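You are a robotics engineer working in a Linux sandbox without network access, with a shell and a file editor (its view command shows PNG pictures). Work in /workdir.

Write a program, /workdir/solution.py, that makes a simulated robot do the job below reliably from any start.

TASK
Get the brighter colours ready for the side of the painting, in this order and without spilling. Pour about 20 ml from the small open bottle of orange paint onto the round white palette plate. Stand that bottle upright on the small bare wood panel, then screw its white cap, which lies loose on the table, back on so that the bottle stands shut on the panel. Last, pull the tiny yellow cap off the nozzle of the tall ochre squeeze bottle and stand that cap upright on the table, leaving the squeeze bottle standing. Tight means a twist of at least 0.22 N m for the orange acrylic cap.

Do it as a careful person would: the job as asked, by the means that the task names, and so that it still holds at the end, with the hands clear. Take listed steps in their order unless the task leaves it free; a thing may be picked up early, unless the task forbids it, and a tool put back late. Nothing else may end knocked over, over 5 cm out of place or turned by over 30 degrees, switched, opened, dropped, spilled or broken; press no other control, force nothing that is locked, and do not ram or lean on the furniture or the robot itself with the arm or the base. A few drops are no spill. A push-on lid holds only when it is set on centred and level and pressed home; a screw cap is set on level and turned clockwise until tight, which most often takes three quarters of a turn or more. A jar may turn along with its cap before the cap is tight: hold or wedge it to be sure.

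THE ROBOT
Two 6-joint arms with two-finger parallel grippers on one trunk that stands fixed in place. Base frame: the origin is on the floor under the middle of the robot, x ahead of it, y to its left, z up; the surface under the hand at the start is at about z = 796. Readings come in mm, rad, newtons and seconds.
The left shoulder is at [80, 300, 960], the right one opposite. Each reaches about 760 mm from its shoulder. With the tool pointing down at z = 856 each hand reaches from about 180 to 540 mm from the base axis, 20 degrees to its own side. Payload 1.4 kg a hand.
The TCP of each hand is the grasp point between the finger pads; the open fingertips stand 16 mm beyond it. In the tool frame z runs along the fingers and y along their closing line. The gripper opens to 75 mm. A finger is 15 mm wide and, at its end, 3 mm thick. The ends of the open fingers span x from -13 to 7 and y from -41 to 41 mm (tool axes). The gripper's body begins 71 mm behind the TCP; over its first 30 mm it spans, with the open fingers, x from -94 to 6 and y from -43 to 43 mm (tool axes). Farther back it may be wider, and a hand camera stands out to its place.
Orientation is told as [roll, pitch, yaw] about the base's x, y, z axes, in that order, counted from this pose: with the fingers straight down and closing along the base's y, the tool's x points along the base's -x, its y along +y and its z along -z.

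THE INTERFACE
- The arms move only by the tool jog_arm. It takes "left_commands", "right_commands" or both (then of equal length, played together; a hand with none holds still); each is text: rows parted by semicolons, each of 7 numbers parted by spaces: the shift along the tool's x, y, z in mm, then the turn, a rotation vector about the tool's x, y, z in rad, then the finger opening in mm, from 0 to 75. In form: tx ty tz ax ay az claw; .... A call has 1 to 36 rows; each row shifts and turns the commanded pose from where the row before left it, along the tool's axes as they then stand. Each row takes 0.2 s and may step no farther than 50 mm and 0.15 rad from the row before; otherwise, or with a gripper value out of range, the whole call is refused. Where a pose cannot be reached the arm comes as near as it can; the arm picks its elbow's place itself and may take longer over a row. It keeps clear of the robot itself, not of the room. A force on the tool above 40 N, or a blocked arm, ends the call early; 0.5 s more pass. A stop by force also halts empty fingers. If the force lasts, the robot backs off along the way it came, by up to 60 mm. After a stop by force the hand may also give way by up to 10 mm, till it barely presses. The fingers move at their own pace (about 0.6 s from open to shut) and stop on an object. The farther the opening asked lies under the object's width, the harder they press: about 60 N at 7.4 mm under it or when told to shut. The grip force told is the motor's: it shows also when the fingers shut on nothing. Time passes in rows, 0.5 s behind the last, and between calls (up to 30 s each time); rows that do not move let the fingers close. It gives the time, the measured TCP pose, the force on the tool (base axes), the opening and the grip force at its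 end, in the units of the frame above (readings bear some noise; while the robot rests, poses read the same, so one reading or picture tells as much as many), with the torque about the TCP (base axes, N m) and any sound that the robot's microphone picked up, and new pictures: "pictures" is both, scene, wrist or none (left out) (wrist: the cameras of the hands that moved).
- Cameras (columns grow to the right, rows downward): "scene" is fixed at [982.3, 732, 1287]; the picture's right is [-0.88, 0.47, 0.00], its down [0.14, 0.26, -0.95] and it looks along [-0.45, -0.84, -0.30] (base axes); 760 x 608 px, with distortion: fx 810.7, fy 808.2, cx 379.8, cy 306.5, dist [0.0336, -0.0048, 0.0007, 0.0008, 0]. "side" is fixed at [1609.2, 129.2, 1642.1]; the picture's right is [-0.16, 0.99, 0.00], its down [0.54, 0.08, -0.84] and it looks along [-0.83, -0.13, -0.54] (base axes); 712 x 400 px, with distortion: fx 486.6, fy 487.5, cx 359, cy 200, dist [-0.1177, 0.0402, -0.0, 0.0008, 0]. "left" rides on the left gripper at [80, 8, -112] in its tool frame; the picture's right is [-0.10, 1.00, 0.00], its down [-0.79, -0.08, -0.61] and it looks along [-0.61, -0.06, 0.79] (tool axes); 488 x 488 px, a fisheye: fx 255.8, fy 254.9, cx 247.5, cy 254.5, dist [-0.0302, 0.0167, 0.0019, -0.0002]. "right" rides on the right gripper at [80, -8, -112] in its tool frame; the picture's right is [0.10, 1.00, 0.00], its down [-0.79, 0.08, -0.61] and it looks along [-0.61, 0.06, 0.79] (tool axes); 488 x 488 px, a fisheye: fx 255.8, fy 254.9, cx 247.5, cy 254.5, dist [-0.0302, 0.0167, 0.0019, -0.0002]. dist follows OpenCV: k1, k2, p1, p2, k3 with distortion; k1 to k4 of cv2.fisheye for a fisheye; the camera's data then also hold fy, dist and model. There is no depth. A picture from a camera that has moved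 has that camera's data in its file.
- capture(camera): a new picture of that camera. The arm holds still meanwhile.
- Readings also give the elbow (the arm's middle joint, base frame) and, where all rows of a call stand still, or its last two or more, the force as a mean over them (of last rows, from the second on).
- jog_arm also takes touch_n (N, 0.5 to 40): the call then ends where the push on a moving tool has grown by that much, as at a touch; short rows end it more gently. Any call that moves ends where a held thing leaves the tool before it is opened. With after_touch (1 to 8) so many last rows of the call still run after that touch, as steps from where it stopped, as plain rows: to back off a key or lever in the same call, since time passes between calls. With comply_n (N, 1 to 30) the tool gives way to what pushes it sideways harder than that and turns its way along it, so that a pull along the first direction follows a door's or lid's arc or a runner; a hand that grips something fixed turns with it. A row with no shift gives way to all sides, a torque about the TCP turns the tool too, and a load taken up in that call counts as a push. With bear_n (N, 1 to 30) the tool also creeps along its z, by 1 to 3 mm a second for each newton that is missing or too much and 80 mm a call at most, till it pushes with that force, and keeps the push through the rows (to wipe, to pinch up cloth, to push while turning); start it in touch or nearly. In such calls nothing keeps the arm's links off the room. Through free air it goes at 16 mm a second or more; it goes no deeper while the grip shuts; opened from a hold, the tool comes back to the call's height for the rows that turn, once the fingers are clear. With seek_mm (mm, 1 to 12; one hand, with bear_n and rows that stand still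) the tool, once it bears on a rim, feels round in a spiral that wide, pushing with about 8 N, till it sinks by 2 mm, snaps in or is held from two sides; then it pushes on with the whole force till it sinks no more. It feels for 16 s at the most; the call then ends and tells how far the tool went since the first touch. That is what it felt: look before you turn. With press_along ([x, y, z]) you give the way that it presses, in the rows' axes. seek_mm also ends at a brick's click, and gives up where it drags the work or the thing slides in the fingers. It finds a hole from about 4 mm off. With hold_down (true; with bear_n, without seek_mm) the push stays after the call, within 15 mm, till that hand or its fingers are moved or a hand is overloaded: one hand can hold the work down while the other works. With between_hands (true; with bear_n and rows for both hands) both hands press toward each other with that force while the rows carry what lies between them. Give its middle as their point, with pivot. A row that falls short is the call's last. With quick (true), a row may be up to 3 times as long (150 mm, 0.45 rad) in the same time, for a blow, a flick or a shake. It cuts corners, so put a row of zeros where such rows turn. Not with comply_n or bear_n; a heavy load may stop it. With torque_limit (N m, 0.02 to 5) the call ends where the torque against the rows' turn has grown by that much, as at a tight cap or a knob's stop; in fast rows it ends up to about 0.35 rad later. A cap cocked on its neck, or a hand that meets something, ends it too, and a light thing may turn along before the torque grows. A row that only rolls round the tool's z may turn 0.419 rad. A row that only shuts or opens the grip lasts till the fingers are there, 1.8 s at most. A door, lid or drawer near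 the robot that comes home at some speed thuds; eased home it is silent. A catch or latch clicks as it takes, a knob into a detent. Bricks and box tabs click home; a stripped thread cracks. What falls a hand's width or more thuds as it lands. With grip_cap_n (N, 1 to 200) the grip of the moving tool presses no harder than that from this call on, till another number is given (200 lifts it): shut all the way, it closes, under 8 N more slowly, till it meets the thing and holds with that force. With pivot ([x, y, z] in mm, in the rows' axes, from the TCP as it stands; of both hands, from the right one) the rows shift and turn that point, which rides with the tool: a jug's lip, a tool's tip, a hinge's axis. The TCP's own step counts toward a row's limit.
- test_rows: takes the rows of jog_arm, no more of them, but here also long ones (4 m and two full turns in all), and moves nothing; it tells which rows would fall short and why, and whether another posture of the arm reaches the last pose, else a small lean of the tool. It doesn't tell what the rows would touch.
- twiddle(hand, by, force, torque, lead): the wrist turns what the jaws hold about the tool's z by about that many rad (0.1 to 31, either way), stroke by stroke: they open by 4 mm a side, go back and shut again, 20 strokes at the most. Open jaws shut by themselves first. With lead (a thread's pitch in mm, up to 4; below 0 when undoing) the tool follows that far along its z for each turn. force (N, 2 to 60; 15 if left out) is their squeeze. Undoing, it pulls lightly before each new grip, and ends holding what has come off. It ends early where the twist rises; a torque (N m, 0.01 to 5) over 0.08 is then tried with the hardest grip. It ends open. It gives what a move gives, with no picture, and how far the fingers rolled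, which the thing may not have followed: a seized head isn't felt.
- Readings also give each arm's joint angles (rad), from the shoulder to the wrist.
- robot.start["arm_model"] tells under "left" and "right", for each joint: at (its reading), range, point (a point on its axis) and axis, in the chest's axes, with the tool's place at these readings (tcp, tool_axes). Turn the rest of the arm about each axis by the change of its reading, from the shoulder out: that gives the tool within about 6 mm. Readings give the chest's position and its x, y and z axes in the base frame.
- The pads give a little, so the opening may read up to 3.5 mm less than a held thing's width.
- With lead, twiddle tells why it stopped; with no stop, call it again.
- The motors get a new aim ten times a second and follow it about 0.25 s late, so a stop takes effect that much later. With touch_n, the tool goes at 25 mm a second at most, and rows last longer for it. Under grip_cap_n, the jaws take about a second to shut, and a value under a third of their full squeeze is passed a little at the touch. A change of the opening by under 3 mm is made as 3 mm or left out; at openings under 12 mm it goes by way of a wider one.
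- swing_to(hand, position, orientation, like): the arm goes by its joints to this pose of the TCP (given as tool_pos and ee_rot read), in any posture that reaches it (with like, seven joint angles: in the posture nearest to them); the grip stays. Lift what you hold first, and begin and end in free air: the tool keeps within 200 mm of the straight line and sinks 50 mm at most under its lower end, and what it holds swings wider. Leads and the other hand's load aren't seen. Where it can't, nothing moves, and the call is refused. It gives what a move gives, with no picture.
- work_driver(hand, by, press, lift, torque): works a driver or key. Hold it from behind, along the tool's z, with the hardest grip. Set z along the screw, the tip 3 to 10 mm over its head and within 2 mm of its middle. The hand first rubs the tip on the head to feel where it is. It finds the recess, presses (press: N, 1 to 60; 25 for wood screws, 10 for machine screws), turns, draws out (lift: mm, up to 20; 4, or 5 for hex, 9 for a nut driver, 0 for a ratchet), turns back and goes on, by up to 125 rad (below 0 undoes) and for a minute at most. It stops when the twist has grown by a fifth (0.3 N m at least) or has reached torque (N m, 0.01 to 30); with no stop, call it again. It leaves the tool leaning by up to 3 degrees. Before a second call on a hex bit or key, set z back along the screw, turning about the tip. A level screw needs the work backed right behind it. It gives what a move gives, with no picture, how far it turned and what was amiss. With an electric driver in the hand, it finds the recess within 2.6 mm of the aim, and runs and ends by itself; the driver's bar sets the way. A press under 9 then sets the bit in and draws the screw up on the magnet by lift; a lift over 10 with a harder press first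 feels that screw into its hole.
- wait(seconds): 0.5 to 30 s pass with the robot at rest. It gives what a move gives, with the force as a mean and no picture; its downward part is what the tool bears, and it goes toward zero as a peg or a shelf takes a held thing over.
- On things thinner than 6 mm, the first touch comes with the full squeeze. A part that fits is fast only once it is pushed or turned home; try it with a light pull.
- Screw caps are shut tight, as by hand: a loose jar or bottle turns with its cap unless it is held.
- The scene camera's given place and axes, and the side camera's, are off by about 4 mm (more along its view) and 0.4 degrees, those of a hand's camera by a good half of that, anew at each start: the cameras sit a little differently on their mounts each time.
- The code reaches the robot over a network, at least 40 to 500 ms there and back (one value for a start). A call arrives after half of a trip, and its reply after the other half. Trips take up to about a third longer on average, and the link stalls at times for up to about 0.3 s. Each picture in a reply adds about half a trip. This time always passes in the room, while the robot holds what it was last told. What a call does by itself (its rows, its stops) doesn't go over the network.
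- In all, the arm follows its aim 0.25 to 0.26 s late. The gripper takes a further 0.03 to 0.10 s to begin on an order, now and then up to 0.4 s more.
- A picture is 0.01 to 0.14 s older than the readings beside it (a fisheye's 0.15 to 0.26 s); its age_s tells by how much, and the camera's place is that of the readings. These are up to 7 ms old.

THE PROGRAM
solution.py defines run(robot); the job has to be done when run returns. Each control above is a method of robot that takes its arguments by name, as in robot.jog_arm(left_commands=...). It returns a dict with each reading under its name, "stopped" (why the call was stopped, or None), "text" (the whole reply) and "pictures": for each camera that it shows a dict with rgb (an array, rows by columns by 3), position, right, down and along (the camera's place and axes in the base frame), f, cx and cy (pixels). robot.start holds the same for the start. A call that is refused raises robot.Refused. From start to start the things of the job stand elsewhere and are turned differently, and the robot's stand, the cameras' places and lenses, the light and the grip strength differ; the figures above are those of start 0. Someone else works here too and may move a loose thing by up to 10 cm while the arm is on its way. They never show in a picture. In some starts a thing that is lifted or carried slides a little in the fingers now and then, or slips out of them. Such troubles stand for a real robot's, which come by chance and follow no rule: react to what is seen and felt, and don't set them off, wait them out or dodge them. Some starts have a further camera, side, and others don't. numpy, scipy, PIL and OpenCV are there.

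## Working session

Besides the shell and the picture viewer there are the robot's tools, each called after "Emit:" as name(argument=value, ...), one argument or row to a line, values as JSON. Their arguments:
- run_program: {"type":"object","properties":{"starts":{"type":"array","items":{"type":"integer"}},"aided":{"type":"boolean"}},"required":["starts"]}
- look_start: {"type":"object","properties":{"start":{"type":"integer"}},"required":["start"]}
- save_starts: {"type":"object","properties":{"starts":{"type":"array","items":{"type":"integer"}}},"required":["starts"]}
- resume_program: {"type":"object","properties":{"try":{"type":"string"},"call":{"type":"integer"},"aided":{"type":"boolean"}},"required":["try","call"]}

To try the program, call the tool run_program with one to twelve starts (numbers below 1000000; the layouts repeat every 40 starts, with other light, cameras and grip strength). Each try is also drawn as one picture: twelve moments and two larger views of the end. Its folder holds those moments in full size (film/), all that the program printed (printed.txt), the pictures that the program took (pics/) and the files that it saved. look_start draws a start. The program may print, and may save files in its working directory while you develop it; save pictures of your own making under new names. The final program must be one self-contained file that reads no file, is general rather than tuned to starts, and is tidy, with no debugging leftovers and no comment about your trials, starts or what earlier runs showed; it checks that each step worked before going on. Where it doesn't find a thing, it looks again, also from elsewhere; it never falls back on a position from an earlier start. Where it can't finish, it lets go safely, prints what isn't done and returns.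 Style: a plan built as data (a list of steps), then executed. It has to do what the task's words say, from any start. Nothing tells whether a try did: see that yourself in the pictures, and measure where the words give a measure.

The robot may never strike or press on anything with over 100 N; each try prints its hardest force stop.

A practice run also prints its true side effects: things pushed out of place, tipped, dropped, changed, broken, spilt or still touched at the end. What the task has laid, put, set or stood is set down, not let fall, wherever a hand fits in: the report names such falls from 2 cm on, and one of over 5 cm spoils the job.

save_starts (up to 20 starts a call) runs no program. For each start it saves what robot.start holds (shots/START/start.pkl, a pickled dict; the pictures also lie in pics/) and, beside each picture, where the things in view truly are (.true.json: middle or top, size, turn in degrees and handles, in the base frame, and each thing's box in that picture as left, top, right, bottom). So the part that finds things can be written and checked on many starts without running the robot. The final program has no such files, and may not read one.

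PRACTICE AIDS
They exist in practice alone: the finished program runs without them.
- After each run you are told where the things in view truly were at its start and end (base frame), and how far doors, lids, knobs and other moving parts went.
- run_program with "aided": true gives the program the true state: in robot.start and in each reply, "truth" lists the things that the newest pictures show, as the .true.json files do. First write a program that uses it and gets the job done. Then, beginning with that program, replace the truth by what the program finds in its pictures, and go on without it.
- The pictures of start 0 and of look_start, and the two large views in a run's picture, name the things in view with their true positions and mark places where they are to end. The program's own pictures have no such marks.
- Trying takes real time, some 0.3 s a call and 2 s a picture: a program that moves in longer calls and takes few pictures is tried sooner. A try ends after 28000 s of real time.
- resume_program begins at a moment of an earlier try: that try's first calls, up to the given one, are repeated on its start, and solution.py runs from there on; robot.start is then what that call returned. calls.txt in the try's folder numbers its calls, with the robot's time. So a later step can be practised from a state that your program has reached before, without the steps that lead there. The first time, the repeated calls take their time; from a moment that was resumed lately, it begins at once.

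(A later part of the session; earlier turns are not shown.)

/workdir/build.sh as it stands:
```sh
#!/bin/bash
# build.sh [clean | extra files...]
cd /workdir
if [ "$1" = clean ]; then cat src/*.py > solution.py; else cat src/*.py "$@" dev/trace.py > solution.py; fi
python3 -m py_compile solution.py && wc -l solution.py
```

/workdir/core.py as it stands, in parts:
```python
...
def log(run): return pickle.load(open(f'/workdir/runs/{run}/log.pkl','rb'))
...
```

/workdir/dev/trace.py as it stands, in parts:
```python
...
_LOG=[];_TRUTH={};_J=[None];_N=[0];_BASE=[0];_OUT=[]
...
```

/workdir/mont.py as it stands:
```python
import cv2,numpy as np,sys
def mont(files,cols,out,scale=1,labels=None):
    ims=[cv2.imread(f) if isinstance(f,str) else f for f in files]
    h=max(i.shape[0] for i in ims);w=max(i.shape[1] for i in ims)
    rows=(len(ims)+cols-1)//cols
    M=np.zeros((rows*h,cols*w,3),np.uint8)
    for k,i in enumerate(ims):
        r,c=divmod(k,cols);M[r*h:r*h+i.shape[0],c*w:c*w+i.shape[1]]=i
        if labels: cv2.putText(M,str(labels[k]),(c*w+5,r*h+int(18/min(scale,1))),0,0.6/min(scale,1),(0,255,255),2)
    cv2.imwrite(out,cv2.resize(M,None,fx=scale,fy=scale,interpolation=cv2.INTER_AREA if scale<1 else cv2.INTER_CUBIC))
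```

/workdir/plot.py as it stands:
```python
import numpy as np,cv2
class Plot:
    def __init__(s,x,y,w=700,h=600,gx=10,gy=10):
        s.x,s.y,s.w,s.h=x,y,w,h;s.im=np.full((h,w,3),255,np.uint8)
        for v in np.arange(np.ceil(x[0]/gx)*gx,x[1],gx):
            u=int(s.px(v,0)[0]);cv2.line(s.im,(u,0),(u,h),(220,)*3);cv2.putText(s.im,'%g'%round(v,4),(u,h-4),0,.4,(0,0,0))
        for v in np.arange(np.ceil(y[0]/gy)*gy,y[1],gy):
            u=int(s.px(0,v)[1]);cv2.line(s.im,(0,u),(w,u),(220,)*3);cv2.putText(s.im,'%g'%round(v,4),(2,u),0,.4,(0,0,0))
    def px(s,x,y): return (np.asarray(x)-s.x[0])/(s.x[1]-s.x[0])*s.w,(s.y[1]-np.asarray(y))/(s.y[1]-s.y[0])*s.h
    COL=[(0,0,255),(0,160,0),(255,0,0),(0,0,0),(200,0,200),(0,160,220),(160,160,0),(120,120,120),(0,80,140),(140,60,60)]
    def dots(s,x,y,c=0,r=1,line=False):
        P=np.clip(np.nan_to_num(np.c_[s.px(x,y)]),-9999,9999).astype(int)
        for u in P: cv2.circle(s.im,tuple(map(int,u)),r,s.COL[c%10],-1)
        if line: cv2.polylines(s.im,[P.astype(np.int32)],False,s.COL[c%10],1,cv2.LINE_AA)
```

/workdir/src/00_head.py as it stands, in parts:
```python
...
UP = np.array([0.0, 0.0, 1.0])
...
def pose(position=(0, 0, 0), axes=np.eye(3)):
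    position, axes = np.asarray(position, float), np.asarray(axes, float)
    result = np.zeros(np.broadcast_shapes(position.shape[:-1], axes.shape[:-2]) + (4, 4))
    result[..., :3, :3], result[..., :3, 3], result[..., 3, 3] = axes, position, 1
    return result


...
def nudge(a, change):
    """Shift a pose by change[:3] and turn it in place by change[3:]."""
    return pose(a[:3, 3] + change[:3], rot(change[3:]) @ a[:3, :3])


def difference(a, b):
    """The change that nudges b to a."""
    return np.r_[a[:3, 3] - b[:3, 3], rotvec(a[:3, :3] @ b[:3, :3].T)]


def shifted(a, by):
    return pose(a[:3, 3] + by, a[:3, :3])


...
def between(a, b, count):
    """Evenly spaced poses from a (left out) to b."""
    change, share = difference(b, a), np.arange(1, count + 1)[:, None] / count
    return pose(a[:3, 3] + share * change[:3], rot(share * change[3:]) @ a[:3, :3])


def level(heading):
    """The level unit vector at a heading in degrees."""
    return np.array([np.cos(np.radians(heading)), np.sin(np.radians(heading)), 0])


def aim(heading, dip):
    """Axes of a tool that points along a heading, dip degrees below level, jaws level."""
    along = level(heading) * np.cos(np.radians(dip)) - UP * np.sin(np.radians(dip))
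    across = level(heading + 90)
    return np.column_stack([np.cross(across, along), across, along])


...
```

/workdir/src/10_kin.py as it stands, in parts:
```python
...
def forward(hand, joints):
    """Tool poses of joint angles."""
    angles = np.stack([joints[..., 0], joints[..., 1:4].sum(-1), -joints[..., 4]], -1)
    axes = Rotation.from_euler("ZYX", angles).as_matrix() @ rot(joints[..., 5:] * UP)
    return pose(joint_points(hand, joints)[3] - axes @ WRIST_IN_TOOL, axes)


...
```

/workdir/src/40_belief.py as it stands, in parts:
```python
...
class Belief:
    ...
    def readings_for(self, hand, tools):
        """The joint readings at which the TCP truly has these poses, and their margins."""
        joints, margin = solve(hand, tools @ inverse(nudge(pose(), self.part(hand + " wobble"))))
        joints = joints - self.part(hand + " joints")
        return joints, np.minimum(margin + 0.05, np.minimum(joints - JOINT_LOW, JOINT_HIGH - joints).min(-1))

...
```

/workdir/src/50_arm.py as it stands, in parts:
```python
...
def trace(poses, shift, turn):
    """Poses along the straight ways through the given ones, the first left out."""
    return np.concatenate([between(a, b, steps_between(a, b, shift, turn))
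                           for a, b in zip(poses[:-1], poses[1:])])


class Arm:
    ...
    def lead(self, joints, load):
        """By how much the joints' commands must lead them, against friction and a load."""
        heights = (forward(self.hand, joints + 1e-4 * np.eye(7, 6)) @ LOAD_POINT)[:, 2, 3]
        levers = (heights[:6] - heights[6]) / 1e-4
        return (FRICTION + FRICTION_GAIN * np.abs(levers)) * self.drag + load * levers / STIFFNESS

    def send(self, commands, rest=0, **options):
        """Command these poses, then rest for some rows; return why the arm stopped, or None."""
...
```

Emit:
run_program(
  starts=[3,44],
  aided=true,
)

```text
start 3: the program ran to its end; ended at 145 s after 124 calls; force stops 0; side effects: none; picture: runs/013_start3/film.png
truly, at the start (base frame, mm): orange acrylic bottle middle [470.0, -70.0, 871.0], turned -90.0 degrees; palette plate middle [750.0, -202.0, 816.0], turned -90.0 degrees; bare wood panel middle [440.0, -235.0, 804.0], turned 0.0 degrees; yellow paint squeeze bottle middle [531.0, -369.0, 903.0], turned 118.0 degrees; green flat brush middle [402.0, 357.0, 810.0], turned 28.0 degrees; orange acrylic cap middle [450.0, -360.0, 808.0], turned -90.0 degrees; nozzle cap middle [531.0, -369.0, 1005.0], turned 118.0 degrees; black pencil middle [555.0, 488.0, 804.0], turned 4.0 degrees; red tube plug middle [496.0, 546.0, 810.0], turned 12.0 degrees; paper towel roll middle [641.0, -413.0, 939.0], turned -90.0 degrees; taped painting middle [620.0, 158.0, 802.0], turned -92.0 degrees; roll's loose sheet middle [639.0, -448.0, 940.0], its own corners [[682.0, -407.0, 801.0], [586.0, -438.0, 800.0], [577.0, -429.0, 1076.0], [676.0, -396.0, 1078.0]], 7% lying open; gesso jar lid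 middle [438.0, 588.0, 829.0], turned -90.0 degrees; clear brush guard middle [567.0, 532.0, 806.0], turned 13.0 degrees; gesso jar middle [438.0, 588.0, 816.0], turned -90.0 degrees; brown pointed brush middle [573.0, 564.0, 808.0], turned -168.0 degrees
truly, at the end (base frame, mm): orange acrylic bottle middle [470.0, -70.0, 871.0], turned -90.0 degrees; palette plate middle [750.0, -202.0, 816.0], turned -90.0 degrees; bare wood panel middle [440.0, -235.0, 804.0], turned 0.0 degrees; yellow paint squeeze bottle middle [531.0, -369.0, 903.0], turned 118.0 degrees; green flat brush middle [402.0, 357.0, 810.0], turned 28.0 degrees; nozzle cap middle [531.0, -369.0, 1005.0], turned 118.0 degrees; black pencil middle [555.0, 488.0, 804.0], turned 4.0 degrees; red tube plug middle [496.0, 546.0, 810.0], turned 12.0 degrees; taped painting middle [620.0, 158.0, 802.0], turned -92.0 degrees; gesso jar lid middle [438.0, 588.0, 829.0], turned -90.0 degrees; clear brush guard middle [567.0, 532.0, 806.0], turned 13.0 degrees; gesso jar middle [438.0, 588.0, 816.0], turned -90.0 degrees; paper towel roll middle [641.0, -413.0, 939.0], turned -90.0 degrees; brown pointed brush middle [573.0, 564.0, 808.0], turned -168.0 degrees; clear brush tube middle [571.0, 563.0, 810.0], turned 12.0 degrees; pink eraser middle [525.0, 604.0, 806.0], turned -76.0 degrees
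All done.

start 44: the program ran to its end; ended at 134 s after 124 calls; force stops 0; side effects: none; picture: runs/013_start44/film.png
truly, at the start (base frame, mm): orange acrylic bottle middle [367.0, -43.0, 871.0], turned -121.0 degrees; palette plate middle [750.0, -152.0, 816.0], turned -90.0 degrees; bare wood panel middle [440.0, -185.0, 804.0], turned 0.0 degrees; yellow paint squeeze bottle middle [573.0, -213.0, 903.0], turned -41.0 degrees; orange acrylic cap middle [450.0, -310.0, 808.0], turned -90.0 degrees; green flat brush middle [402.0, 407.0, 810.0], turned 28.0 degrees; nozzle cap middle [573.0, -213.0, 1005.0], turned -41.0 degrees; taped painting middle [620.0, 208.0, 802.0], turned -92.0 degrees; paper towel roll middle [641.0, -363.0, 939.0], turned -90.0 degrees; roll's loose sheet middle [639.0, -398.0, 940.0], its own corners [[682.0, -357.0, 801.0], [586.0, -388.0, 800.0], [577.0, -379.0, 1076.0], [676.0, -346.0, 1078.0]], 7% lying open; black pencil middle [555.0, 538.0, 804.0], turned 4.0 degrees; red tube plug middle [496.0, 596.0, 810.0], turned 12.0 degrees; clear brush guard middle [567.0, 582.0, 806.0], turned 13.0 degrees; gesso jar lid middle [438.0, 638.0, 829.0], turned -90.0 degrees; gesso jar middle [438.0, 638.0, 816.0], turned -90.0 degrees; brown pointed brush middle [573.0, 614.0, 808.0], turned -168.0 degrees
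truly, at the end (base frame, mm): orange acrylic bottle middle [367.0, -43.0, 871.0], turned -121.0 degrees; palette plate middle [750.0, -152.0, 816.0], turned -90.0 degrees; bare wood panel middle [440.0, -185.0, 804.0], turned 0.0 degrees; yellow paint squeeze bottle middle [573.0, -213.0, 903.0], turned -41.0 degrees; nozzle cap middle [573.0, -213.0, 1005.0], turned -41.0 degrees; green flat brush middle [402.0, 407.0, 810.0], turned 28.0 degrees; taped painting middle [620.0, 208.0, 802.0], turned -92.0 degrees; paper towel roll middle [641.0, -363.0, 939.0], turned -90.0 degrees; black pencil middle [555.0, 538.0, 804.0], turned 4.0 degrees; roll's loose sheet middle [639.0, -398.0, 940.0], its own corners [[682.0, -357.0, 801.0], [586.0, -388.0, 800.0], [577.0, -379.0, 1076.0], [676.0, -346.0, 1078.0]], 7% lying open; red tube plug middle [496.0, 596.0, 810.0], turned 12.0 degrees; orange acrylic cap middle [450.0, -310.0, 808.0], turned -90.0 degrees; clear brush guard middle [567.0, 582.0, 806.0], turned 13.0 degrees; gesso jar lid middle [438.0, 638.0, 829.0], turned -90.0 degrees; gesso jar middle [438.0, 638.0, 816.0], turned -90.0 degrees; brown pointed brush middle [573.0, 614.0, 808.0], turned -168.0 degrees
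All done.
```

```bash
cd /workdir && cat > t12.py <<'EOF'
from core import *
ims=[]
for run in ('013_start3','013_start44'):
    S=[e for e in log(run) if e[0]=='send'][2:]
    C=np.degrees([e[2] for e in S]);Q=np.degrees([e[3] for e in S]);c0=C[0].copy();C-=c0;Q-=c0
    for j in range(6):
        P=Plot((-2,2),(-2,2),300,300,.5,.5)
        P.dots(C[:45,j],Q[:45,j],0,2);P.dots(C[45:90,j],Q[45:90,j],1,2);P.dots(C[90:103,j],Q[90:103,j],2,3);P.dots(C[103:,j],Q[103:,j],3,3)
        ims.append(P.im)
    if run.endswith('3'):
        for k in list(range(8,36))+list(range(88,119)): print(k,C[k],Q[k]-C[k])
mont(ims,6,'v/a.png')
EOF
python3 t12.py
```

```text
8 [0.64 1.36 1.36 0.96 0.8  0.8 ] [-0.23 -0.33 -0.68  0.21 -0.13 -0.32]
9 [0.72 1.53 1.53 1.08 0.9  0.9 ] [-0.15 -0.33  0.06 -0.08 -0.35 -0.1 ]
10 [0.8 1.7 1.7 1.2 1.  1. ] [-0.25 -0.41 -0.1  -0.11 -0.04 -0.23]
11 [0.72 1.53 1.53 1.08 0.9  0.9 ] [ 0.02 -0.18 -0.19  0.08 -0.09 -0.06]
12 [0.64 1.36 1.36 0.96 0.8  0.8 ] [ 0.01  0.33 -0.63  0.64 -0.01  0.06]
13 [0.56 1.19 1.19 0.84 0.7  0.7 ] [-0.04  0.36 -0.25  0.47  0.14  0.1 ]
14 [0.48 1.02 1.02 0.72 0.6  0.6 ] [ 0.15  0.41 -0.24  0.45 -0.12  0.26]
15 [0.4  0.85 0.85 0.6  0.5  0.5 ] [ 0.06  0.3   0.4  -0.13  0.03  0.22]
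16 [0.32 0.68 0.68 0.48 0.4  0.4 ] [ 0.1   0.48  0.34 -0.07  0.16  0.1 ]
17 [0.24 0.51 0.51 0.36 0.3  0.3 ] [ 0.04  0.49 -0.27  0.19  0.37  0.01]
18 [0.16 0.34 0.34 0.24 0.2  0.2 ] [ 0.19  0.81 -1.35  0.89  0.26  0.12]
19 [0.08 0.17 0.17 0.12 0.1  0.1 ] [ 0.23  0.84 -1.07  0.74  0.16  0.21]
20 [ 0. -0.  0. -0. -0.  0.] [ 0.25  0.72 -0.69  0.37  0.28  0.08]
21 [-0.08 -0.17 -0.17 -0.12 -0.1  -0.1 ] [ 0.27  0.8  -1.29  0.89  0.26  0.14]
22 [-0.16 -0.34 -0.34 -0.24 -0.2  -0.2 ] [0.26 0.38 0.03 0.04 0.33 0.  ]
23 [-0.24 -0.51 -0.51 -0.36 -0.3  -0.3 ] [ 0.11  0.8  -1.05  0.94  0.45  0.11]
24 [-0.32 -0.68 -0.68 -0.48 -0.4  -0.4 ] [ 0.15  0.51 -0.14  0.31  0.34  0.14]
25 [-0.4  -0.85 -0.85 -0.6  -0.5  -0.5 ] [ 0.18  0.8  -0.3   0.47  0.32  0.12]
26 [-0.48 -1.02 -1.02 -0.72 -0.6  -0.6 ] [ 0.04  0.69 -0.7   0.69  0.49 -0.02]
27 [-0.56 -1.19 -1.19 -0.84 -0.7  -0.7 ] [ 0.08  0.78 -0.7   0.58  0.3  -0.02]
28 [-0.64 -1.36 -1.36 -0.96 -0.8  -0.8 ] [ 0.16  0.77 -1.07  0.88  0.07  0.05]
29 [-0.72 -1.53 -1.53 -1.08 -0.9  -0.9 ] [ 0.16  0.63 -0.42  0.42  0.27 -0.06]
30 [-0.8 -1.7 -1.7 -1.2 -1.  -1. ] [ 0.24  0.44 -0.23  0.37  0.1   0.15]
31 [-0.72 -1.53 -1.53 -1.08 -0.9  -0.9 ] [ 0.18  0.19 -0.54  0.58 -0.02  0.05]
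32 [-0.64 -1.36 -1.36 -0.96 -0.8  -0.8 ] [ 0.06  0.22 -0.11  0.35 -0.02 -0.11]
33 [-0.56 -1.19 -1.19 -0.84 -0.7  -0.7 ] [ 0.13  0.01 -0.49  0.36 -0.14 -0.17]
34 [-0.48 -1.02 -1.02 -0.72 -0.6  -0.6 ] [ 0.05  0.16 -1.17  0.9  -0.11 -0.21]
35 [-0.4  -0.85 -0.85 -0.6  -0.5  -0.5 ] [-0.07 -0.1  -0.93  0.53 -0.07 -0.34]
88 [ 0.24  0.51 -0.51  0.36  0.3   0.3 ] [-0.04  0.13 -1.23  0.89 -0.58 -0.06]
89 [ 0.32  0.68 -0.68  0.48  0.4   0.4 ] [-0.12 -0.   -1.15  0.83 -0.61 -0.26]
90 [0.8 1.7 1.7 1.2 1.  1. ] [-0.31 -0.16 -1.57  0.42 -0.15 -0.46]
91 [-0.32 -0.68 -0.68 -0.48 -0.4  -0.4 ] [ 0.24  0.93 -0.17  0.94  0.15  0.14]
92 [0.48 1.02 1.02 0.72 0.6  0.6 ] [-0.26 -0.76 -0.55  0.04 -0.28 -0.34]
93 [-0.8 -1.7 -1.7 -1.2 -1.  -1. ] [ 0.57  1.72 -1.59  1.65 -0.09  0.39]
94 [0.24 0.51 0.51 0.36 0.3  0.3 ] [-0.19 -0.36 -0.73  0.44 -0.46 -0.2 ]
95 [-0.64 -1.36 -1.36 -0.96 -0.8  -0.8 ] [ 0.32  0.83 -0.12  0.81  0.27  0.05]
96 [0.8 1.7 1.7 1.2 1.  1. ] [-0.33 -1.01  0.48 -0.27 -0.36 -0.53]
97 [-0.32 -0.68  0.68 -0.48 -0.4  -0.4 ] [ 0.24  0.83 -0.1   0.76  0.21  0.19]
98 [ 0.48  1.02 -1.02  0.72  0.6   0.6 ] [-0.15 -0.54 -0.02  0.41 -0.27 -0.36]
99 [-0.8 -1.7  1.7 -1.2 -1.  -1. ] [ 0.46  1.07 -0.83  1.07  0.07  0.14]
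100 [ 0.24  0.51 -0.51  0.36  0.3   0.3 ] [-0.17 -0.81  0.33  0.18 -0.19 -0.36]
101 [-0.64 -1.36  1.36 -0.96 -0.8  -0.8 ] [ 0.31  1.16 -1.75  1.29  0.5   0.38]
102 [ 0.8  1.7 -1.7  1.2  1.   1. ] [-0.04 -1.22  0.91 -0.49 -0.39 -0.17]
103 [0.8 1.7 1.7 1.2 1.  1. ] [-0.16 -0.03 -0.9   0.58  0.02 -0.16]
104 [-0.32 -0.68 -0.68 -0.48 -0.4  -0.4 ] [ 0.26  0.9  -0.32  1.18  0.23  0.43]
105 [0.48 1.02 1.02 0.72 0.6  0.6 ] [-0.31 -0.37 -0.76  0.32 -0.13 -0.34]
106 [-0.8 -1.7 -1.7 -1.2 -1.  -1. ] [0.25 0.71 0.18 0.72 0.08 0.19]
107 [0.24 0.51 0.51 0.36 0.3  0.3 ] [-0.28 -0.39 -0.23  0.09 -0.22 -0.14]
108 [-0.64 -1.36 -1.36 -0.96 -0.8  -0.8 ] [ 0.22  0.89 -0.86  0.85  0.22  0.05]
109 [0.8 1.7 1.7 1.2 1.  1. ] [-0.41  0.02 -1.37  0.62 -0.06 -0.55]
110 [-0.32 -0.68  0.68 -0.48 -0.4  -0.4 ] [ 0.31  1.12 -1.2   1.    0.29  0.13]
111 [ 0.48  1.02 -1.02  0.72  0.6   0.6 ] [-0.12 -0.35 -0.14  0.24 -0.23 -0.24]
112 [-0.8 -1.7  1.7 -1.2 -1.  -1. ] [ 0.09  1.12 -1.18  0.98  0.32 -0.  ]
113 [ 0.24  0.51 -0.51  0.36  0.3   0.3 ] [-0.25 -0.28 -0.45  0.53 -0.31 -0.52]
114 [-0.64 -1.36  1.36 -0.96 -0.8  -0.8 ] [ 0.31  1.45 -1.87  1.39  0.21  0.04]
115 [ 0.8  1.7 -1.7  1.2  1.   1. ] [-0.29 -0.4  -0.41  0.26 -0.24 -0.48]
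116 [ 0.8  1.7 -1.7  1.2  1.   1. ] [-0.27 -0.36 -0.51  0.31 -0.26 -0.46]
117 [ 0.8  1.7 -1.7  1.2  1.   1. ] [-0.24 -0.39 -0.46  0.23 -0.27 -0.44]
118 [ 0.8  1.7 -1.7  1.2  1.   1. ] [-0.24 -0.38 -0.48  0.24 -0.24 -0.48]
```

View /workdir/v/a.png

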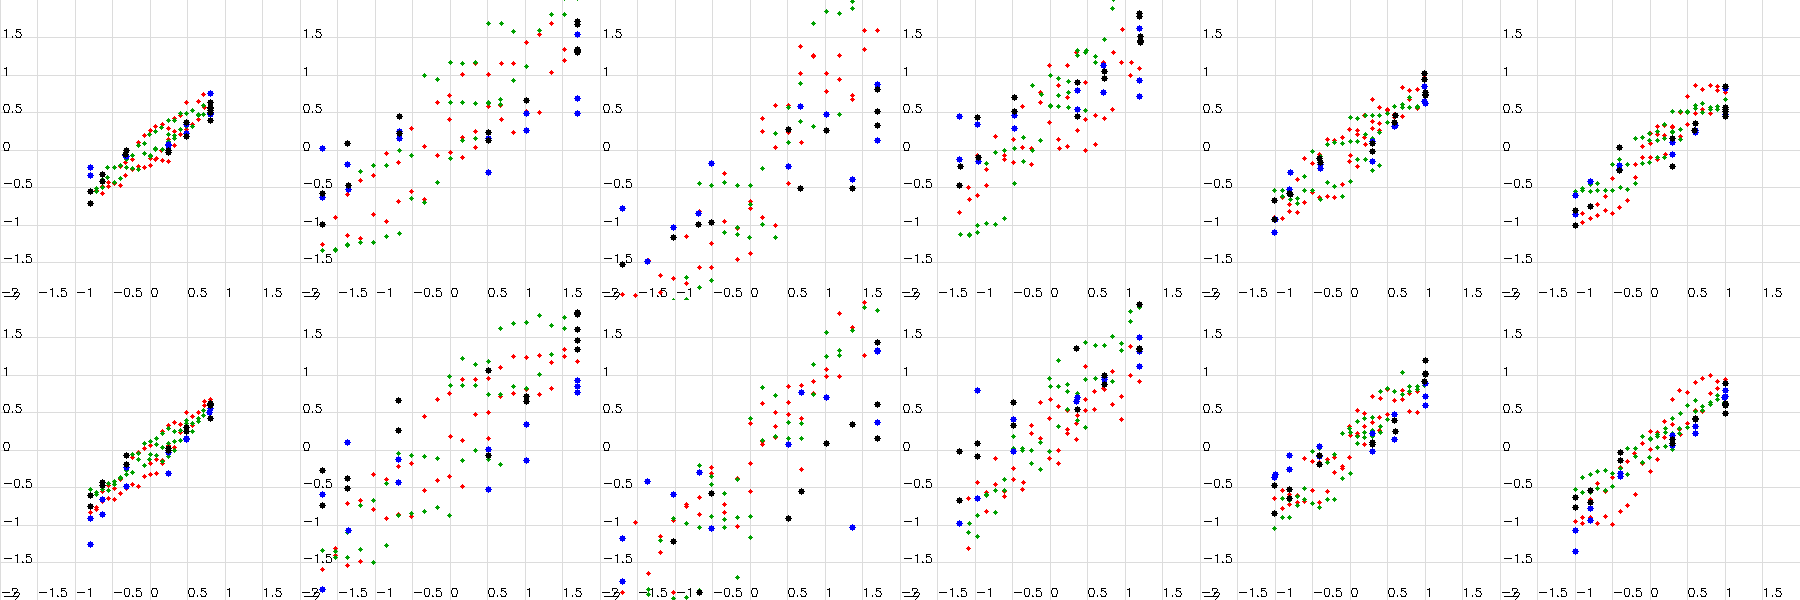

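```bash
cd /workdir && cat > t12.py <<'EOF'
from core import *
ims=[]
for run in ('013_start3','013_start44'):
    L=log(run);S=[];last=None
    for e in L:
        if e[0]=='call': last=e[3]
        if e[0]=='send': S.append((e,last))
    S=S[2:]
    C=np.degrees([e[2] for e,_ in S]);Q=np.degrees([e[3] for e,_ in S]);c0=C[0].copy();C-=c0;Q-=c0
    R=np.array([r['right_joint angles'] for _,r in S]);print(R[0],np.radians(c0))
    J=np.degrees(R[:,[0,1,3,4,5,6]]);J-=(J-Q).mean(0)
    print((J-Q).std(0),np.corrcoef(J.T,Q.T)[:6,6:].diagonal())
    for j in range(6):
        P=Plot((-2,2),(-2,2),300,300,.5,.5)
        P.dots(C[:45,j],J[:45,j],0,2);P.dots(C[45:90,j],J[45:90,j],1,2);P.dots(C[90:103,j],J[90:103,j],2,3);P.dots(C[103:,j],J[103:,j],3,3)
        ims.append(P.im)
    if run.endswith('3'):
        for k in list(range(8,30))+list(range(114,119)): print(k,R[k].tolist(),S[k][1]['right_tool_pos'],S[k][1]['right_ee_rot'],S[k][1]['right_elbow'])
mont(ims,6,'v/a.png')
EOF
python3 t12.py
```

```text
[ 0.22  0.47  0.    0.76  1.29  1.54 -0.04] [ 0.22  0.47  0.77  1.28  0.03 -0.04]
[0.04 0.09 0.15 0.11 1.05 0.05] [ 0.99  1.    0.99  0.99 -0.99  1.  ]
8 [0.229, 0.487, 0.0, 0.789, 1.297, 1.529, -0.033] [499.6, -191.9, 1096.0] [0.021, -0.569, 0.269] [200.0, -267.0, 1192.8]
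9 [0.232, 0.489, 0.0, 0.805, 1.295, 1.529, -0.03] [498.8, -190.9, 1090.1] [0.023, -0.553, 0.265] [200.0, -267.0, 1192.8]
10 [0.232, 0.492, 0.0, 0.805, 1.297, 1.524, -0.028] [498.4, -190.0, 1089.3] [0.03, -0.55, 0.265] [200.9, -266.7, 1192.9]
11 [0.234, 0.496, 0.0, 0.796, 1.3, 1.525, -0.028] [498.4, -188.8, 1090.1] [0.028, -0.552, 0.267] [201.2, -266.0, 1191.9]
12 [0.234, 0.496, 0.0, 0.794, 1.302, 1.525, -0.028] [498.7, -189.5, 1090.1] [0.028, -0.549, 0.265] [202.0, -266.2, 1192.1]
13 [0.23, 0.496, 0.0, 0.794, 1.3, 1.525, -0.028] [499.4, -190.3, 1090.5] [0.028, -0.553, 0.264] [202.1, -267.2, 1191.9]
14 [0.232, 0.496, 0.0, 0.787, 1.3, 1.531, -0.028] [500.0, -190.3, 1092.4] [0.022, -0.56, 0.265] [202.1, -267.2, 1191.9]
15 [0.23, 0.49, 0.0, 0.794, 1.288, 1.531, -0.031] [501.6, -191.3, 1093.1] [0.021, -0.569, 0.265] [200.9, -266.9, 1193.1]
16 [0.229, 0.489, 0.0, 0.794, 1.285, 1.531, -0.033] [502.3, -191.5, 1094.4] [0.019, -0.574, 0.269] [200.1, -266.9, 1192.9]
17 [0.227, 0.489, 0.0, 0.775, 1.292, 1.531, -0.035] [502.9, -192.3, 1099.6] [0.018, -0.588, 0.271] [200.1, -267.9, 1193.1]
18 [0.227, 0.489, 0.0, 0.759, 1.297, 1.531, -0.037] [503.0, -192.4, 1104.3] [0.014, -0.597, 0.272] [199.7, -267.0, 1193.0]
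19 [0.227, 0.489, 0.0, 0.757, 1.295, 1.534, -0.037] [503.7, -193.1, 1105.2] [0.01, -0.602, 0.272] [199.9, -268.0, 1193.1]
20 [0.227, 0.482, 0.0, 0.766, 1.283, 1.536, -0.04] [504.7, -193.5, 1107.1] [0.007, -0.612, 0.276] [198.9, -267.9, 1194.1]
21 [0.225, 0.482, 0.0, 0.749, 1.293, 1.539, -0.04] [504.3, -194.5, 1111.3] [0.004, -0.62, 0.276] [198.9, -267.9, 1194.1]
22 [0.223, 0.471, 0.0, 0.768, 1.276, 1.539, -0.045] [505.0, -195.3, 1111.2] [0.0, -0.627, 0.28] [196.1, -269.1, 1195.1]
23 [0.22, 0.473, 0.0, 0.75, 1.286, 1.538, -0.045] [504.9, -197.2, 1114.8] [0.0, -0.631, 0.276] [197.0, -269.0, 1194.8]
24 [0.218, 0.468, 0.0, 0.759, 1.278, 1.541, -0.047] [505.7, -198.0, 1115.6] [-0.005, -0.639, 0.277] [195.9, -270.2, 1196.0]
25 [0.216, 0.466, 0.0, 0.759, 1.274, 1.541, -0.051] [506.5, -198.7, 1116.5] [-0.009, -0.642, 0.279] [195.9, -270.2, 1196.0]
26 [0.215, 0.464, 0.0, 0.745, 1.278, 1.543, -0.052] [506.5, -200.5, 1121.6] [-0.012, -0.655, 0.281] [194.8, -271.1, 1196.0]
27 [0.213, 0.461, 0.0, 0.747, 1.271, 1.546, -0.054] [507.6, -201.5, 1123.6] [-0.019, -0.663, 0.283] [193.7, -271.1, 1197.0]
28 [0.213, 0.459, 0.0, 0.733, 1.278, 1.553, -0.056] [507.3, -202.6, 1127.6] [-0.026, -0.672, 0.284] [193.7, -271.1, 1197.0]
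29 [0.211, 0.452, 0.0, 0.744, 1.265, 1.552, -0.059] [508.1, -202.9, 1128.4] [-0.028, -0.679, 0.288] [192.0, -272.0, 1197.0]
114 [0.215, 0.469, 0.0, 0.771, 1.283, 1.548, -0.056] [504.4, -201.6, 1110.8] [-0.019, -0.618, 0.284] [195.8, -270.1, 1195.1]
115 [0.23, 0.494, 0.0, 0.737, 1.306, 1.527, -0.033] [503.2, -190.0, 1108.6] [0.021, -0.608, 0.271] [201.1, -267.1, 1192.9]
116 [0.232, 0.494, 0.0, 0.737, 1.306, 1.527, -0.033] [503.2, -189.8, 1108.7] [0.021, -0.608, 0.271] [201.1, -267.1, 1192.9]
117 [0.232, 0.494, 0.0, 0.735, 1.306, 1.527, -0.033] [503.3, -189.6, 1108.8] [0.021, -0.609, 0.271] [201.0, -266.9, 1191.9]
118 [0.232, 0.494, 0.0, 0.735, 1.306, 1.527, -0.033] [503.3, -189.5, 1108.8] [0.021, -0.609, 0.272] [201.0, -266.9, 1191.9]
[ 0.22  0.47  0.    0.77  1.29  1.54 -0.04] [ 0.22  0.47  0.78  1.28  0.03 -0.04]
[0.04 0.08 0.14 0.1  1.12 0.05] [ 1.    1.    0.99  0.99 -0.99  1.  ]
```

View /workdir/v/a.png

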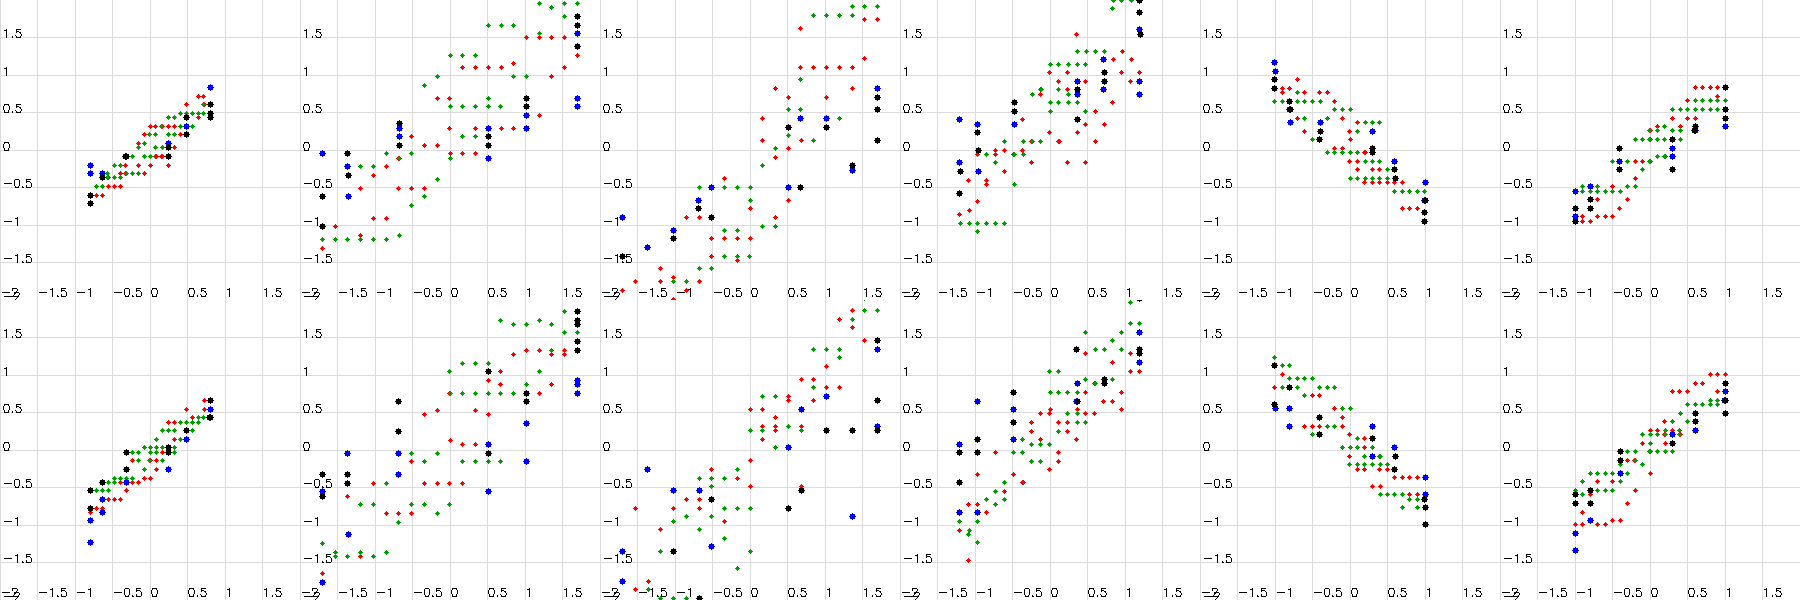

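```bash
cd /workdir && cat > t12.py <<'EOF'
from core import *
from scipy.optimize import least_squares
ims=[]
K=np.array([1,1,1,57.3,57.3,57.3])
for run in ('013_start3','013_start44'):
    S=[e for e in log(run) if e[0]=='send'][2:]
    C=np.array([e[2] for e in S]);Q=np.array([e[3] for e in S])
    def model(x):
        q=Q[0]-x[6:];o=[]
        for c in C:
            q=np.clip(q,c-x[:6],c+x[:6]);o.append(q+x[6:])
        return np.array(o)
    def res(x): return np.array([difference(a,b)*K*[1,1,1,3,3,3] for a,b in zip(forward('right',Q),forward('right',model(x)))])
    x=least_squares(lambda x:np.r_[res(x).ravel(),x[6:]*100],np.r_[np.radians([.2,.5,.4,.3,.2,.2]),np.zeros(6)]).x
    r=res(x)/[1,1,1,3,3,3];print(np.degrees(x),'\n',r[:45].std(0),r[45:90].std(0),r[90:103].std(0),r[103:].std(0))
    e=np.array([difference(a,b)*K for a,b in zip(forward('right',Q),forward('right',C))]);print('raw',e.std(0),e.mean(0))
    for j in (0,1,2,4):
        P=Plot((0,120),(-10,10),450,300,10,2);P.dots(np.arange(len(r)),e[:,j]*(5 if j>2 else 1),0,2);P.dots(np.arange(len(r)),r[:,j]*(5 if j>2 else 1),2,2);ims.append(P.im)
    d=np.degrees(Q-model(x));print(np.linalg.svd(d[:,1:4]-d[:,1:4].mean(0),full_matrices=False)[1:], d.std(0))
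mont(ims,4,'v/a.png')
EOF
python3 t12.py
```

```text
[ 0.3   0.49  0.09  0.09  0.06  0.28  0.03  0.23 -0.43  0.41  0.   -0.03] 
 [0.54 0.81 2.08 0.14 0.3  0.13] [0.55 0.69 1.67 0.19 0.2  0.09] [0.92 0.84 2.66 0.17 0.59 0.12] [0.76 0.65 1.54 0.12 0.38 0.11]
raw [0.73 2.39 4.01 0.21 0.7  0.19] [-0.35 -0.15  0.23 -0.07  0.17  0.03]
(array([9.35, 2.08, 1.46]), array([[ 0.34, -0.8 ,  0.49],
       [ 0.69,  0.57,  0.45],
       [-0.64,  0.18,  0.75]])) [0.13 0.33 0.7  0.44 0.22 0.15]
[ 0.19  0.46  0.08  0.09  0.11  0.23 -0.08 -0.06  0.08  0.09  0.06 -0.  ] 
 [0.52 0.6  1.89 0.14 0.27 0.13] [0.75 0.81 1.32 0.11 0.2  0.09] [0.77 1.1  2.99 0.12 0.56 0.21] [0.6  0.48 1.77 0.13 0.34 0.14]
raw [0.82 1.99 3.89 0.18 0.65 0.17] [-0.34 -0.73  0.14  0.    0.15 -0.05]
(array([8.35, 2.34, 1.51]), array([[ 0.37, -0.81,  0.46],
       [-0.92, -0.38,  0.08],
       [-0.11,  0.45,  0.89]])) [0.13 0.34 0.63 0.37 0.18 0.16]
```

View /workdir/v/a.png

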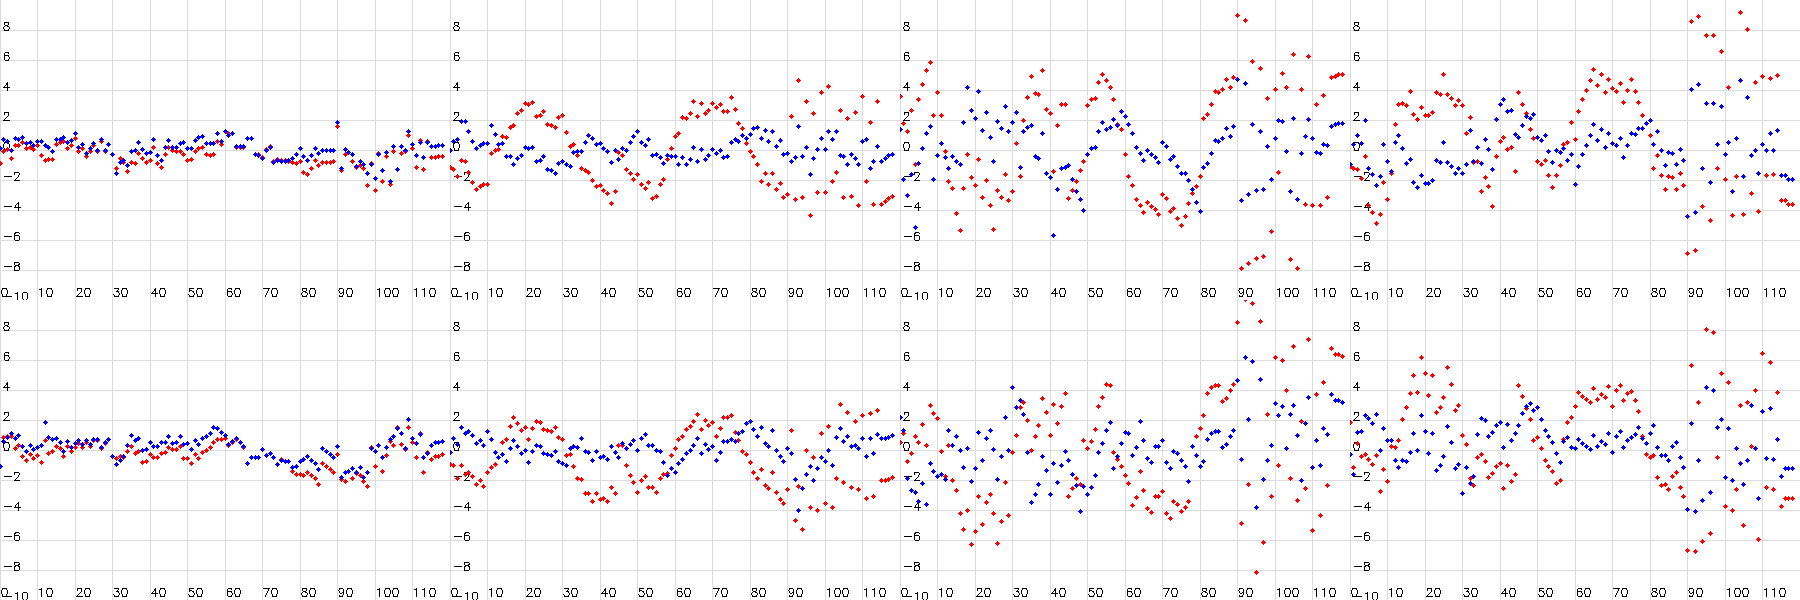

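```bash
cd /workdir && cat > dev/e5.py <<'EOF'

class Arm2(Arm):
    scale,build,gain,rows,rest=.8,.004,.8,3,1
    def reset(s): s.aimed=s.joints;s.bias=np.zeros(6)
    def follow(s,tools,load=None,**o):
        commands=[]
        for joints in s.belief.readings_for(s.hand,np.array([nudge(t,s.bias) for t in tools]))[0]:
            s.drag=np.clip(s.drag+(joints-s.aimed)/s.build,-1,1)
            commands.append(forward(s.hand,joints+s.scale*s.lead(joints,0)));s.aimed=joints
        if len(commands)<s.rows: commands=between(s.command,commands[-1],s.rows)
        s.target=tools[-1]
        return s.send(commands,rest=s.rest,**o)
    def go(s,g,pace=25):
        s.bias*=np.exp(-np.linalg.norm(difference(g,s.target)[:3])/40)
        s.follow(trace([s.target,g],pace,pace/250))
    def fix(s,g):
        s.bias+=s.gain*difference(g,s.tool)*[1,1,1,.5,.5,.5];s.follow([g])
def experiment(job):
    arm=job.right;rng=np.random.default_rng(1)
    arm.go(shifted(arm.tool, 80 * UP - 20 * level(0)))
    arm.__class__=Arm2;arm.reset();arm.target=arm.tool
    V=[(.8,.004,.8,3,1),(.8,.002,.7,1,2),(.6,.004,1,3,1),(1,.008,.8,3,1),(.8,.008,1,3,1)]
    for P in (pose((430,-310,865),aim(0,55)),pose((440,-185,945),aim(18,55)),pose((480,-230,1050),aim(10,45))):
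        arm.go(P)
        for v in V:
            arm.scale,arm.build,arm.gain,arm.rows,arm.rest=v;rng=np.random.default_rng(1)
            for k in range(6):
                g=shifted(P,rng.normal(0,5,3));arm.go(g,pace=10);E=[difference(g,arm.tool)]
                for _ in range(3): arm.fix(g);E.append(difference(g,arm.tool))
                _LOG.append(('exp',tuple(P[:3,3]),v,np.array(E)))
PLAN=[("experiment",experiment,{})]
EOF
./build.sh dev/e5.py
cat > t13.py <<'EOF'
from core import *
D={}
for run in sys.argv[1:]:
    for e in log(run):
        if e[0]=='exp':D.setdefault(e[1:3],[]).append(e[3])
for k,v in D.items():
    v=np.array(v);print(np.array(k[0]),k[1],'xy',np.sqrt((v[:,:,:2]**2).sum(-1).mean(0)),'z',np.sqrt((v[:,:,2]**2).mean(0)),'deg',np.degrees(np.sqrt((v[:,:,3:]**2).sum(-1).mean(0))))
EOF
```

```text
1520 solution.py
```

Emit:
run_program(
  starts=[44,84],
  aided=true,
)

```text
start 44: the program ran to its end; ended at 486 s after 364 calls; force stops 0; side effects: none; picture: runs/014_start44/film.png
truly, at the start (base frame, mm): orange acrylic bottle middle [367.0, -43.0, 871.0], turned -121.0 degrees; palette plate middle [750.0, -152.0, 816.0], turned -90.0 degrees; bare wood panel middle [440.0, -185.0, 804.0], turned 0.0 degrees; yellow paint squeeze bottle middle [573.0, -213.0, 903.0], turned -41.0 degrees; orange acrylic cap middle [450.0, -310.0, 808.0], turned -90.0 degrees; green flat brush middle [402.0, 407.0, 810.0], turned 28.0 degrees; nozzle cap middle [573.0, -213.0, 1005.0], turned -41.0 degrees; taped painting middle [620.0, 208.0, 802.0], turned -92.0 degrees; paper towel roll middle [641.0, -363.0, 939.0], turned -90.0 degrees; roll's loose sheet middle [639.0, -398.0, 940.0], its own corners [[682.0,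 -357.0, 801.0], [586.0, -388.0, 800.0], [577.0, -379.0, 1076.0], [676.0, -346.0, 1078.0]], 7% lying open; black pencil middle [555.0, 538.0, 804.0], turned 4.0 degrees; red tube plug middle [496.0, 596.0, 810.0], turned 12.0 degrees; clear brush guard middle [567.0, 582.0, 806.0], turned 13.0 degrees; gesso jar lid middle [438.0, 638.0, 829.0], turned -90.0 degrees; gesso jar middle [438.0, 638.0, 816.0], turned -90.0 degrees; brown pointed brush middle [573.0, 614.0, 808.0], turned -168.0 degrees
truly, at the end (base frame, mm): orange acrylic bottle middle [367.0, -43.0, 871.0], turned -121.0 degrees; palette plate middle [750.0, -152.0, 816.0], turned -90.0 degrees; bare wood panel middle [440.0, -185.0, 804.0], turned 0.0 degrees; yellow paint squeeze bottle middle [573.0, -213.0, 903.0], turned -41.0 degrees; nozzle cap middle [573.0, -213.0, 1005.0], turned -41.0 degrees; green flat brush middle [402.0, 407.0, 810.0], turned 28.0 degrees; paper towel roll middle [641.0, -363.0, 939.0], turned -90.0 degrees; taped painting middle [620.0, 208.0, 802.0], turned -92.0 degrees; orange acrylic cap middle [450.0, -310.0, 808.0], turned -90.0 degrees; roll's loose sheet middle [639.0, -398.0, 940.0], its own corners [[682.0, -357.0, 801.0], [586.0, -388.0, 800.0], [577.0, -379.0, 1076.0], [676.0, -346.0, 1078.0]], 7% lying open; black pencil middle [555.0, 538.0, 804.0], turned 4.0 degrees; red tube plug middle [496.0, 596.0, 810.0], turned 12.0 degrees; clear brush guard middle [567.0, 582.0, 806.0], turned 13.0 degrees; gesso jar lid middle [438.0, 638.0, 829.0], turned -90.0 degrees; gesso jar middle [438.0, 638.0, 816.0], turned -90.0 degrees; brown pointed brush middle [573.0, 614.0, 808.0], turned -168.0 degrees
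All done.

start 84: the program ran to its end; ended at 592 s after 364 calls; force stops 0; side effects: none; picture: runs/014_start84/film.png
truly, at the start (base frame, mm): orange acrylic bottle middle [367.0, -43.0, 871.0], turned -121.0 degrees; palette plate middle [750.0, -152.0, 816.0], turned -90.0 degrees; bare wood panel middle [440.0, -185.0, 804.0], turned 0.0 degrees; yellow paint squeeze bottle middle [573.0, -213.0, 903.0], turned -41.0 degrees; orange acrylic cap middle [450.0, -310.0, 808.0], turned -90.0 degrees; green flat brush middle [402.0, 407.0, 810.0], turned 28.0 degrees; nozzle cap middle [573.0, -213.0, 1005.0], turned -41.0 degrees; taped painting middle [620.0, 208.0, 802.0], turned -92.0 degrees; paper towel roll middle [641.0, -363.0, 939.0], turned -90.0 degrees; roll's loose sheet middle [639.0, -398.0, 940.0], its own corners [[682.0, -357.0, 801.0], [586.0, -388.0, 800.0], [577.0, -379.0, 1076.0], [676.0, -346.0, 1078.0]], 7% lying open; black pencil middle [555.0, 538.0, 804.0], turned 4.0 degrees; red tube plug middle [496.0, 596.0, 810.0], turned 12.0 degrees; clear brush guard middle [567.0, 582.0, 806.0], turned 13.0 degrees; gesso jar lid middle [438.0, 638.0, 829.0], turned -90.0 degrees; gesso jar middle [438.0, 638.0, 816.0], turned -90.0 degrees; brown pointed brush middle [573.0, 614.0, 808.0], turned -168.0 degrees
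truly, at the end (base frame, mm): orange acrylic bottle middle [367.0, -43.0, 871.0], turned -121.0 degrees; palette plate middle [750.0, -152.0, 816.0], turned -90.0 degrees; bare wood panel middle [440.0, -185.0, 804.0], turned 0.0 degrees; yellow paint squeeze bottle middle [573.0, -213.0, 903.0], turned -41.0 degrees; nozzle cap middle [573.0, -213.0, 1005.0], turned -41.0 degrees; green flat brush middle [402.0, 407.0, 810.0], turned 28.0 degrees; paper towel roll middle [641.0, -363.0, 939.0], turned -90.0 degrees; orange acrylic cap middle [450.0, -310.0, 808.0], turned -90.0 degrees; taped painting middle [620.0, 208.0, 802.0], turned -92.0 degrees; roll's loose sheet middle [639.0, -398.0, 940.0], its own corners [[682.0, -357.0, 801.0], [586.0, -388.0, 800.0], [577.0, -379.0, 1076.0], [676.0, -346.0, 1078.0]], 7% lying open; black pencil middle [555.0, 538.0, 804.0], turned 4.0 degrees; red tube plug middle [496.0, 596.0, 810.0], turned 12.0 degrees; clear brush guard middle [567.0, 582.0, 806.0], turned 13.0 degrees; gesso jar lid middle [438.0, 638.0, 829.0], turned -90.0 degrees; gesso jar middle [438.0, 638.0, 816.0], turned -90.0 degrees; brown pointed brush middle [573.0, 614.0, 808.0], turned -168.0 degrees
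All done.
```

```bash
cd /workdir && python3 t13.py 014_start44 014_start84
```

```text
[ 430. -310.  865.] (0.8, 0.004, 0.8, 3, 1) xy [1.12 0.83 0.62 1.44] z [1.35 0.81 1.08 0.95] deg [0.31 0.24 0.21 0.27]
[ 430. -310.  865.] (0.8, 0.002, 0.7, 1, 2) xy [0.92 0.87 0.79 0.76] z [1.37 0.78 0.36 0.8 ] deg [0.28 0.22 0.19 0.19]
[ 430. -310.  865.] (0.6, 0.004, 1, 3, 1) xy [1.26 1.04 0.97 0.84] z [1.09 0.45 0.83 0.86] deg [0.35 0.28 0.25 0.26]
[ 430. -310.  865.] (1, 0.008, 0.8, 3, 1) xy [1.74 1.33 0.66 1.64] z [2.48 1.26 1.47 1.35] deg [0.54 0.29 0.33 0.4 ]
[ 430. -310.  865.] (0.8, 0.008, 1, 3, 1) xy [1.61 1.19 1.26 1.36] z [1.88 0.92 1.29 1.32] deg [0.46 0.27 0.27 0.26]
[ 440. -185.  945.] (0.8, 0.004, 0.8, 3, 1) xy [1.49 0.99 0.94 0.97] z [1.51 1.1  0.77 1.56] deg [0.29 0.25 0.27 0.29]
[ 440. -185.  945.] (0.8, 0.002, 0.7, 1, 2) xy [1.19 0.92 1.   1.  ] z [1.98 0.89 1.34 1.03] deg [0.42 0.23 0.22 0.26]
[ 440. -185.  945.] (0.6, 0.004, 1, 3, 1) xy [1.21 1.07 0.81 0.99] z [1.7  0.92 1.61 1.15] deg [0.33 0.28 0.27 0.24]
[ 440. -185.  945.] (1, 0.008, 0.8, 3, 1) xy [1.61 1.44 1.43 1.17] z [1.74 0.88 2.08 1.26] deg [0.32 0.35 0.38 0.39]
[ 440. -185.  945.] (0.8, 0.008, 1, 3, 1) xy [1.61 1.13 1.23 0.91] z [1.23 2.02 1.89 1.24] deg [0.34 0.31 0.31 0.29]
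[ 480. -230. 1050.] (0.8, 0.004, 0.8, 3, 1) xy [1.59 0.88 0.91 0.79] z [1.23 2.69 1.97 2.04] deg [0.32 0.42 0.26 0.37]
[ 480. -230. 1050.] (0.8, 0.002, 0.7, 1, 2) xy [1.57 0.89 0.95 1.06] z [1.79 1.37 1.69 2.13] deg [0.33 0.25 0.3  0.32]
[ 480. -230. 1050.] (0.6, 0.004, 1, 3, 1) xy [1.09 0.83 0.92 0.75] z [1.68 1.41 1.21 1.26] deg [0.35 0.28 0.28 0.28]
[ 480. -230. 1050.] (1, 0.008, 0.8, 3, 1) xy [1.77 1.38 1.06 0.88] z [1.53 1.7  1.82 1.29] deg [0.38 0.32 0.32 0.3 ]
[ 480. -230. 1050.] (0.8, 0.008, 1, 3, 1) xy [1.62 1.22 1.18 0.69] z [2.01 2.7  2.42 2.97] deg [0.46 0.47 0.31 0.28]
```

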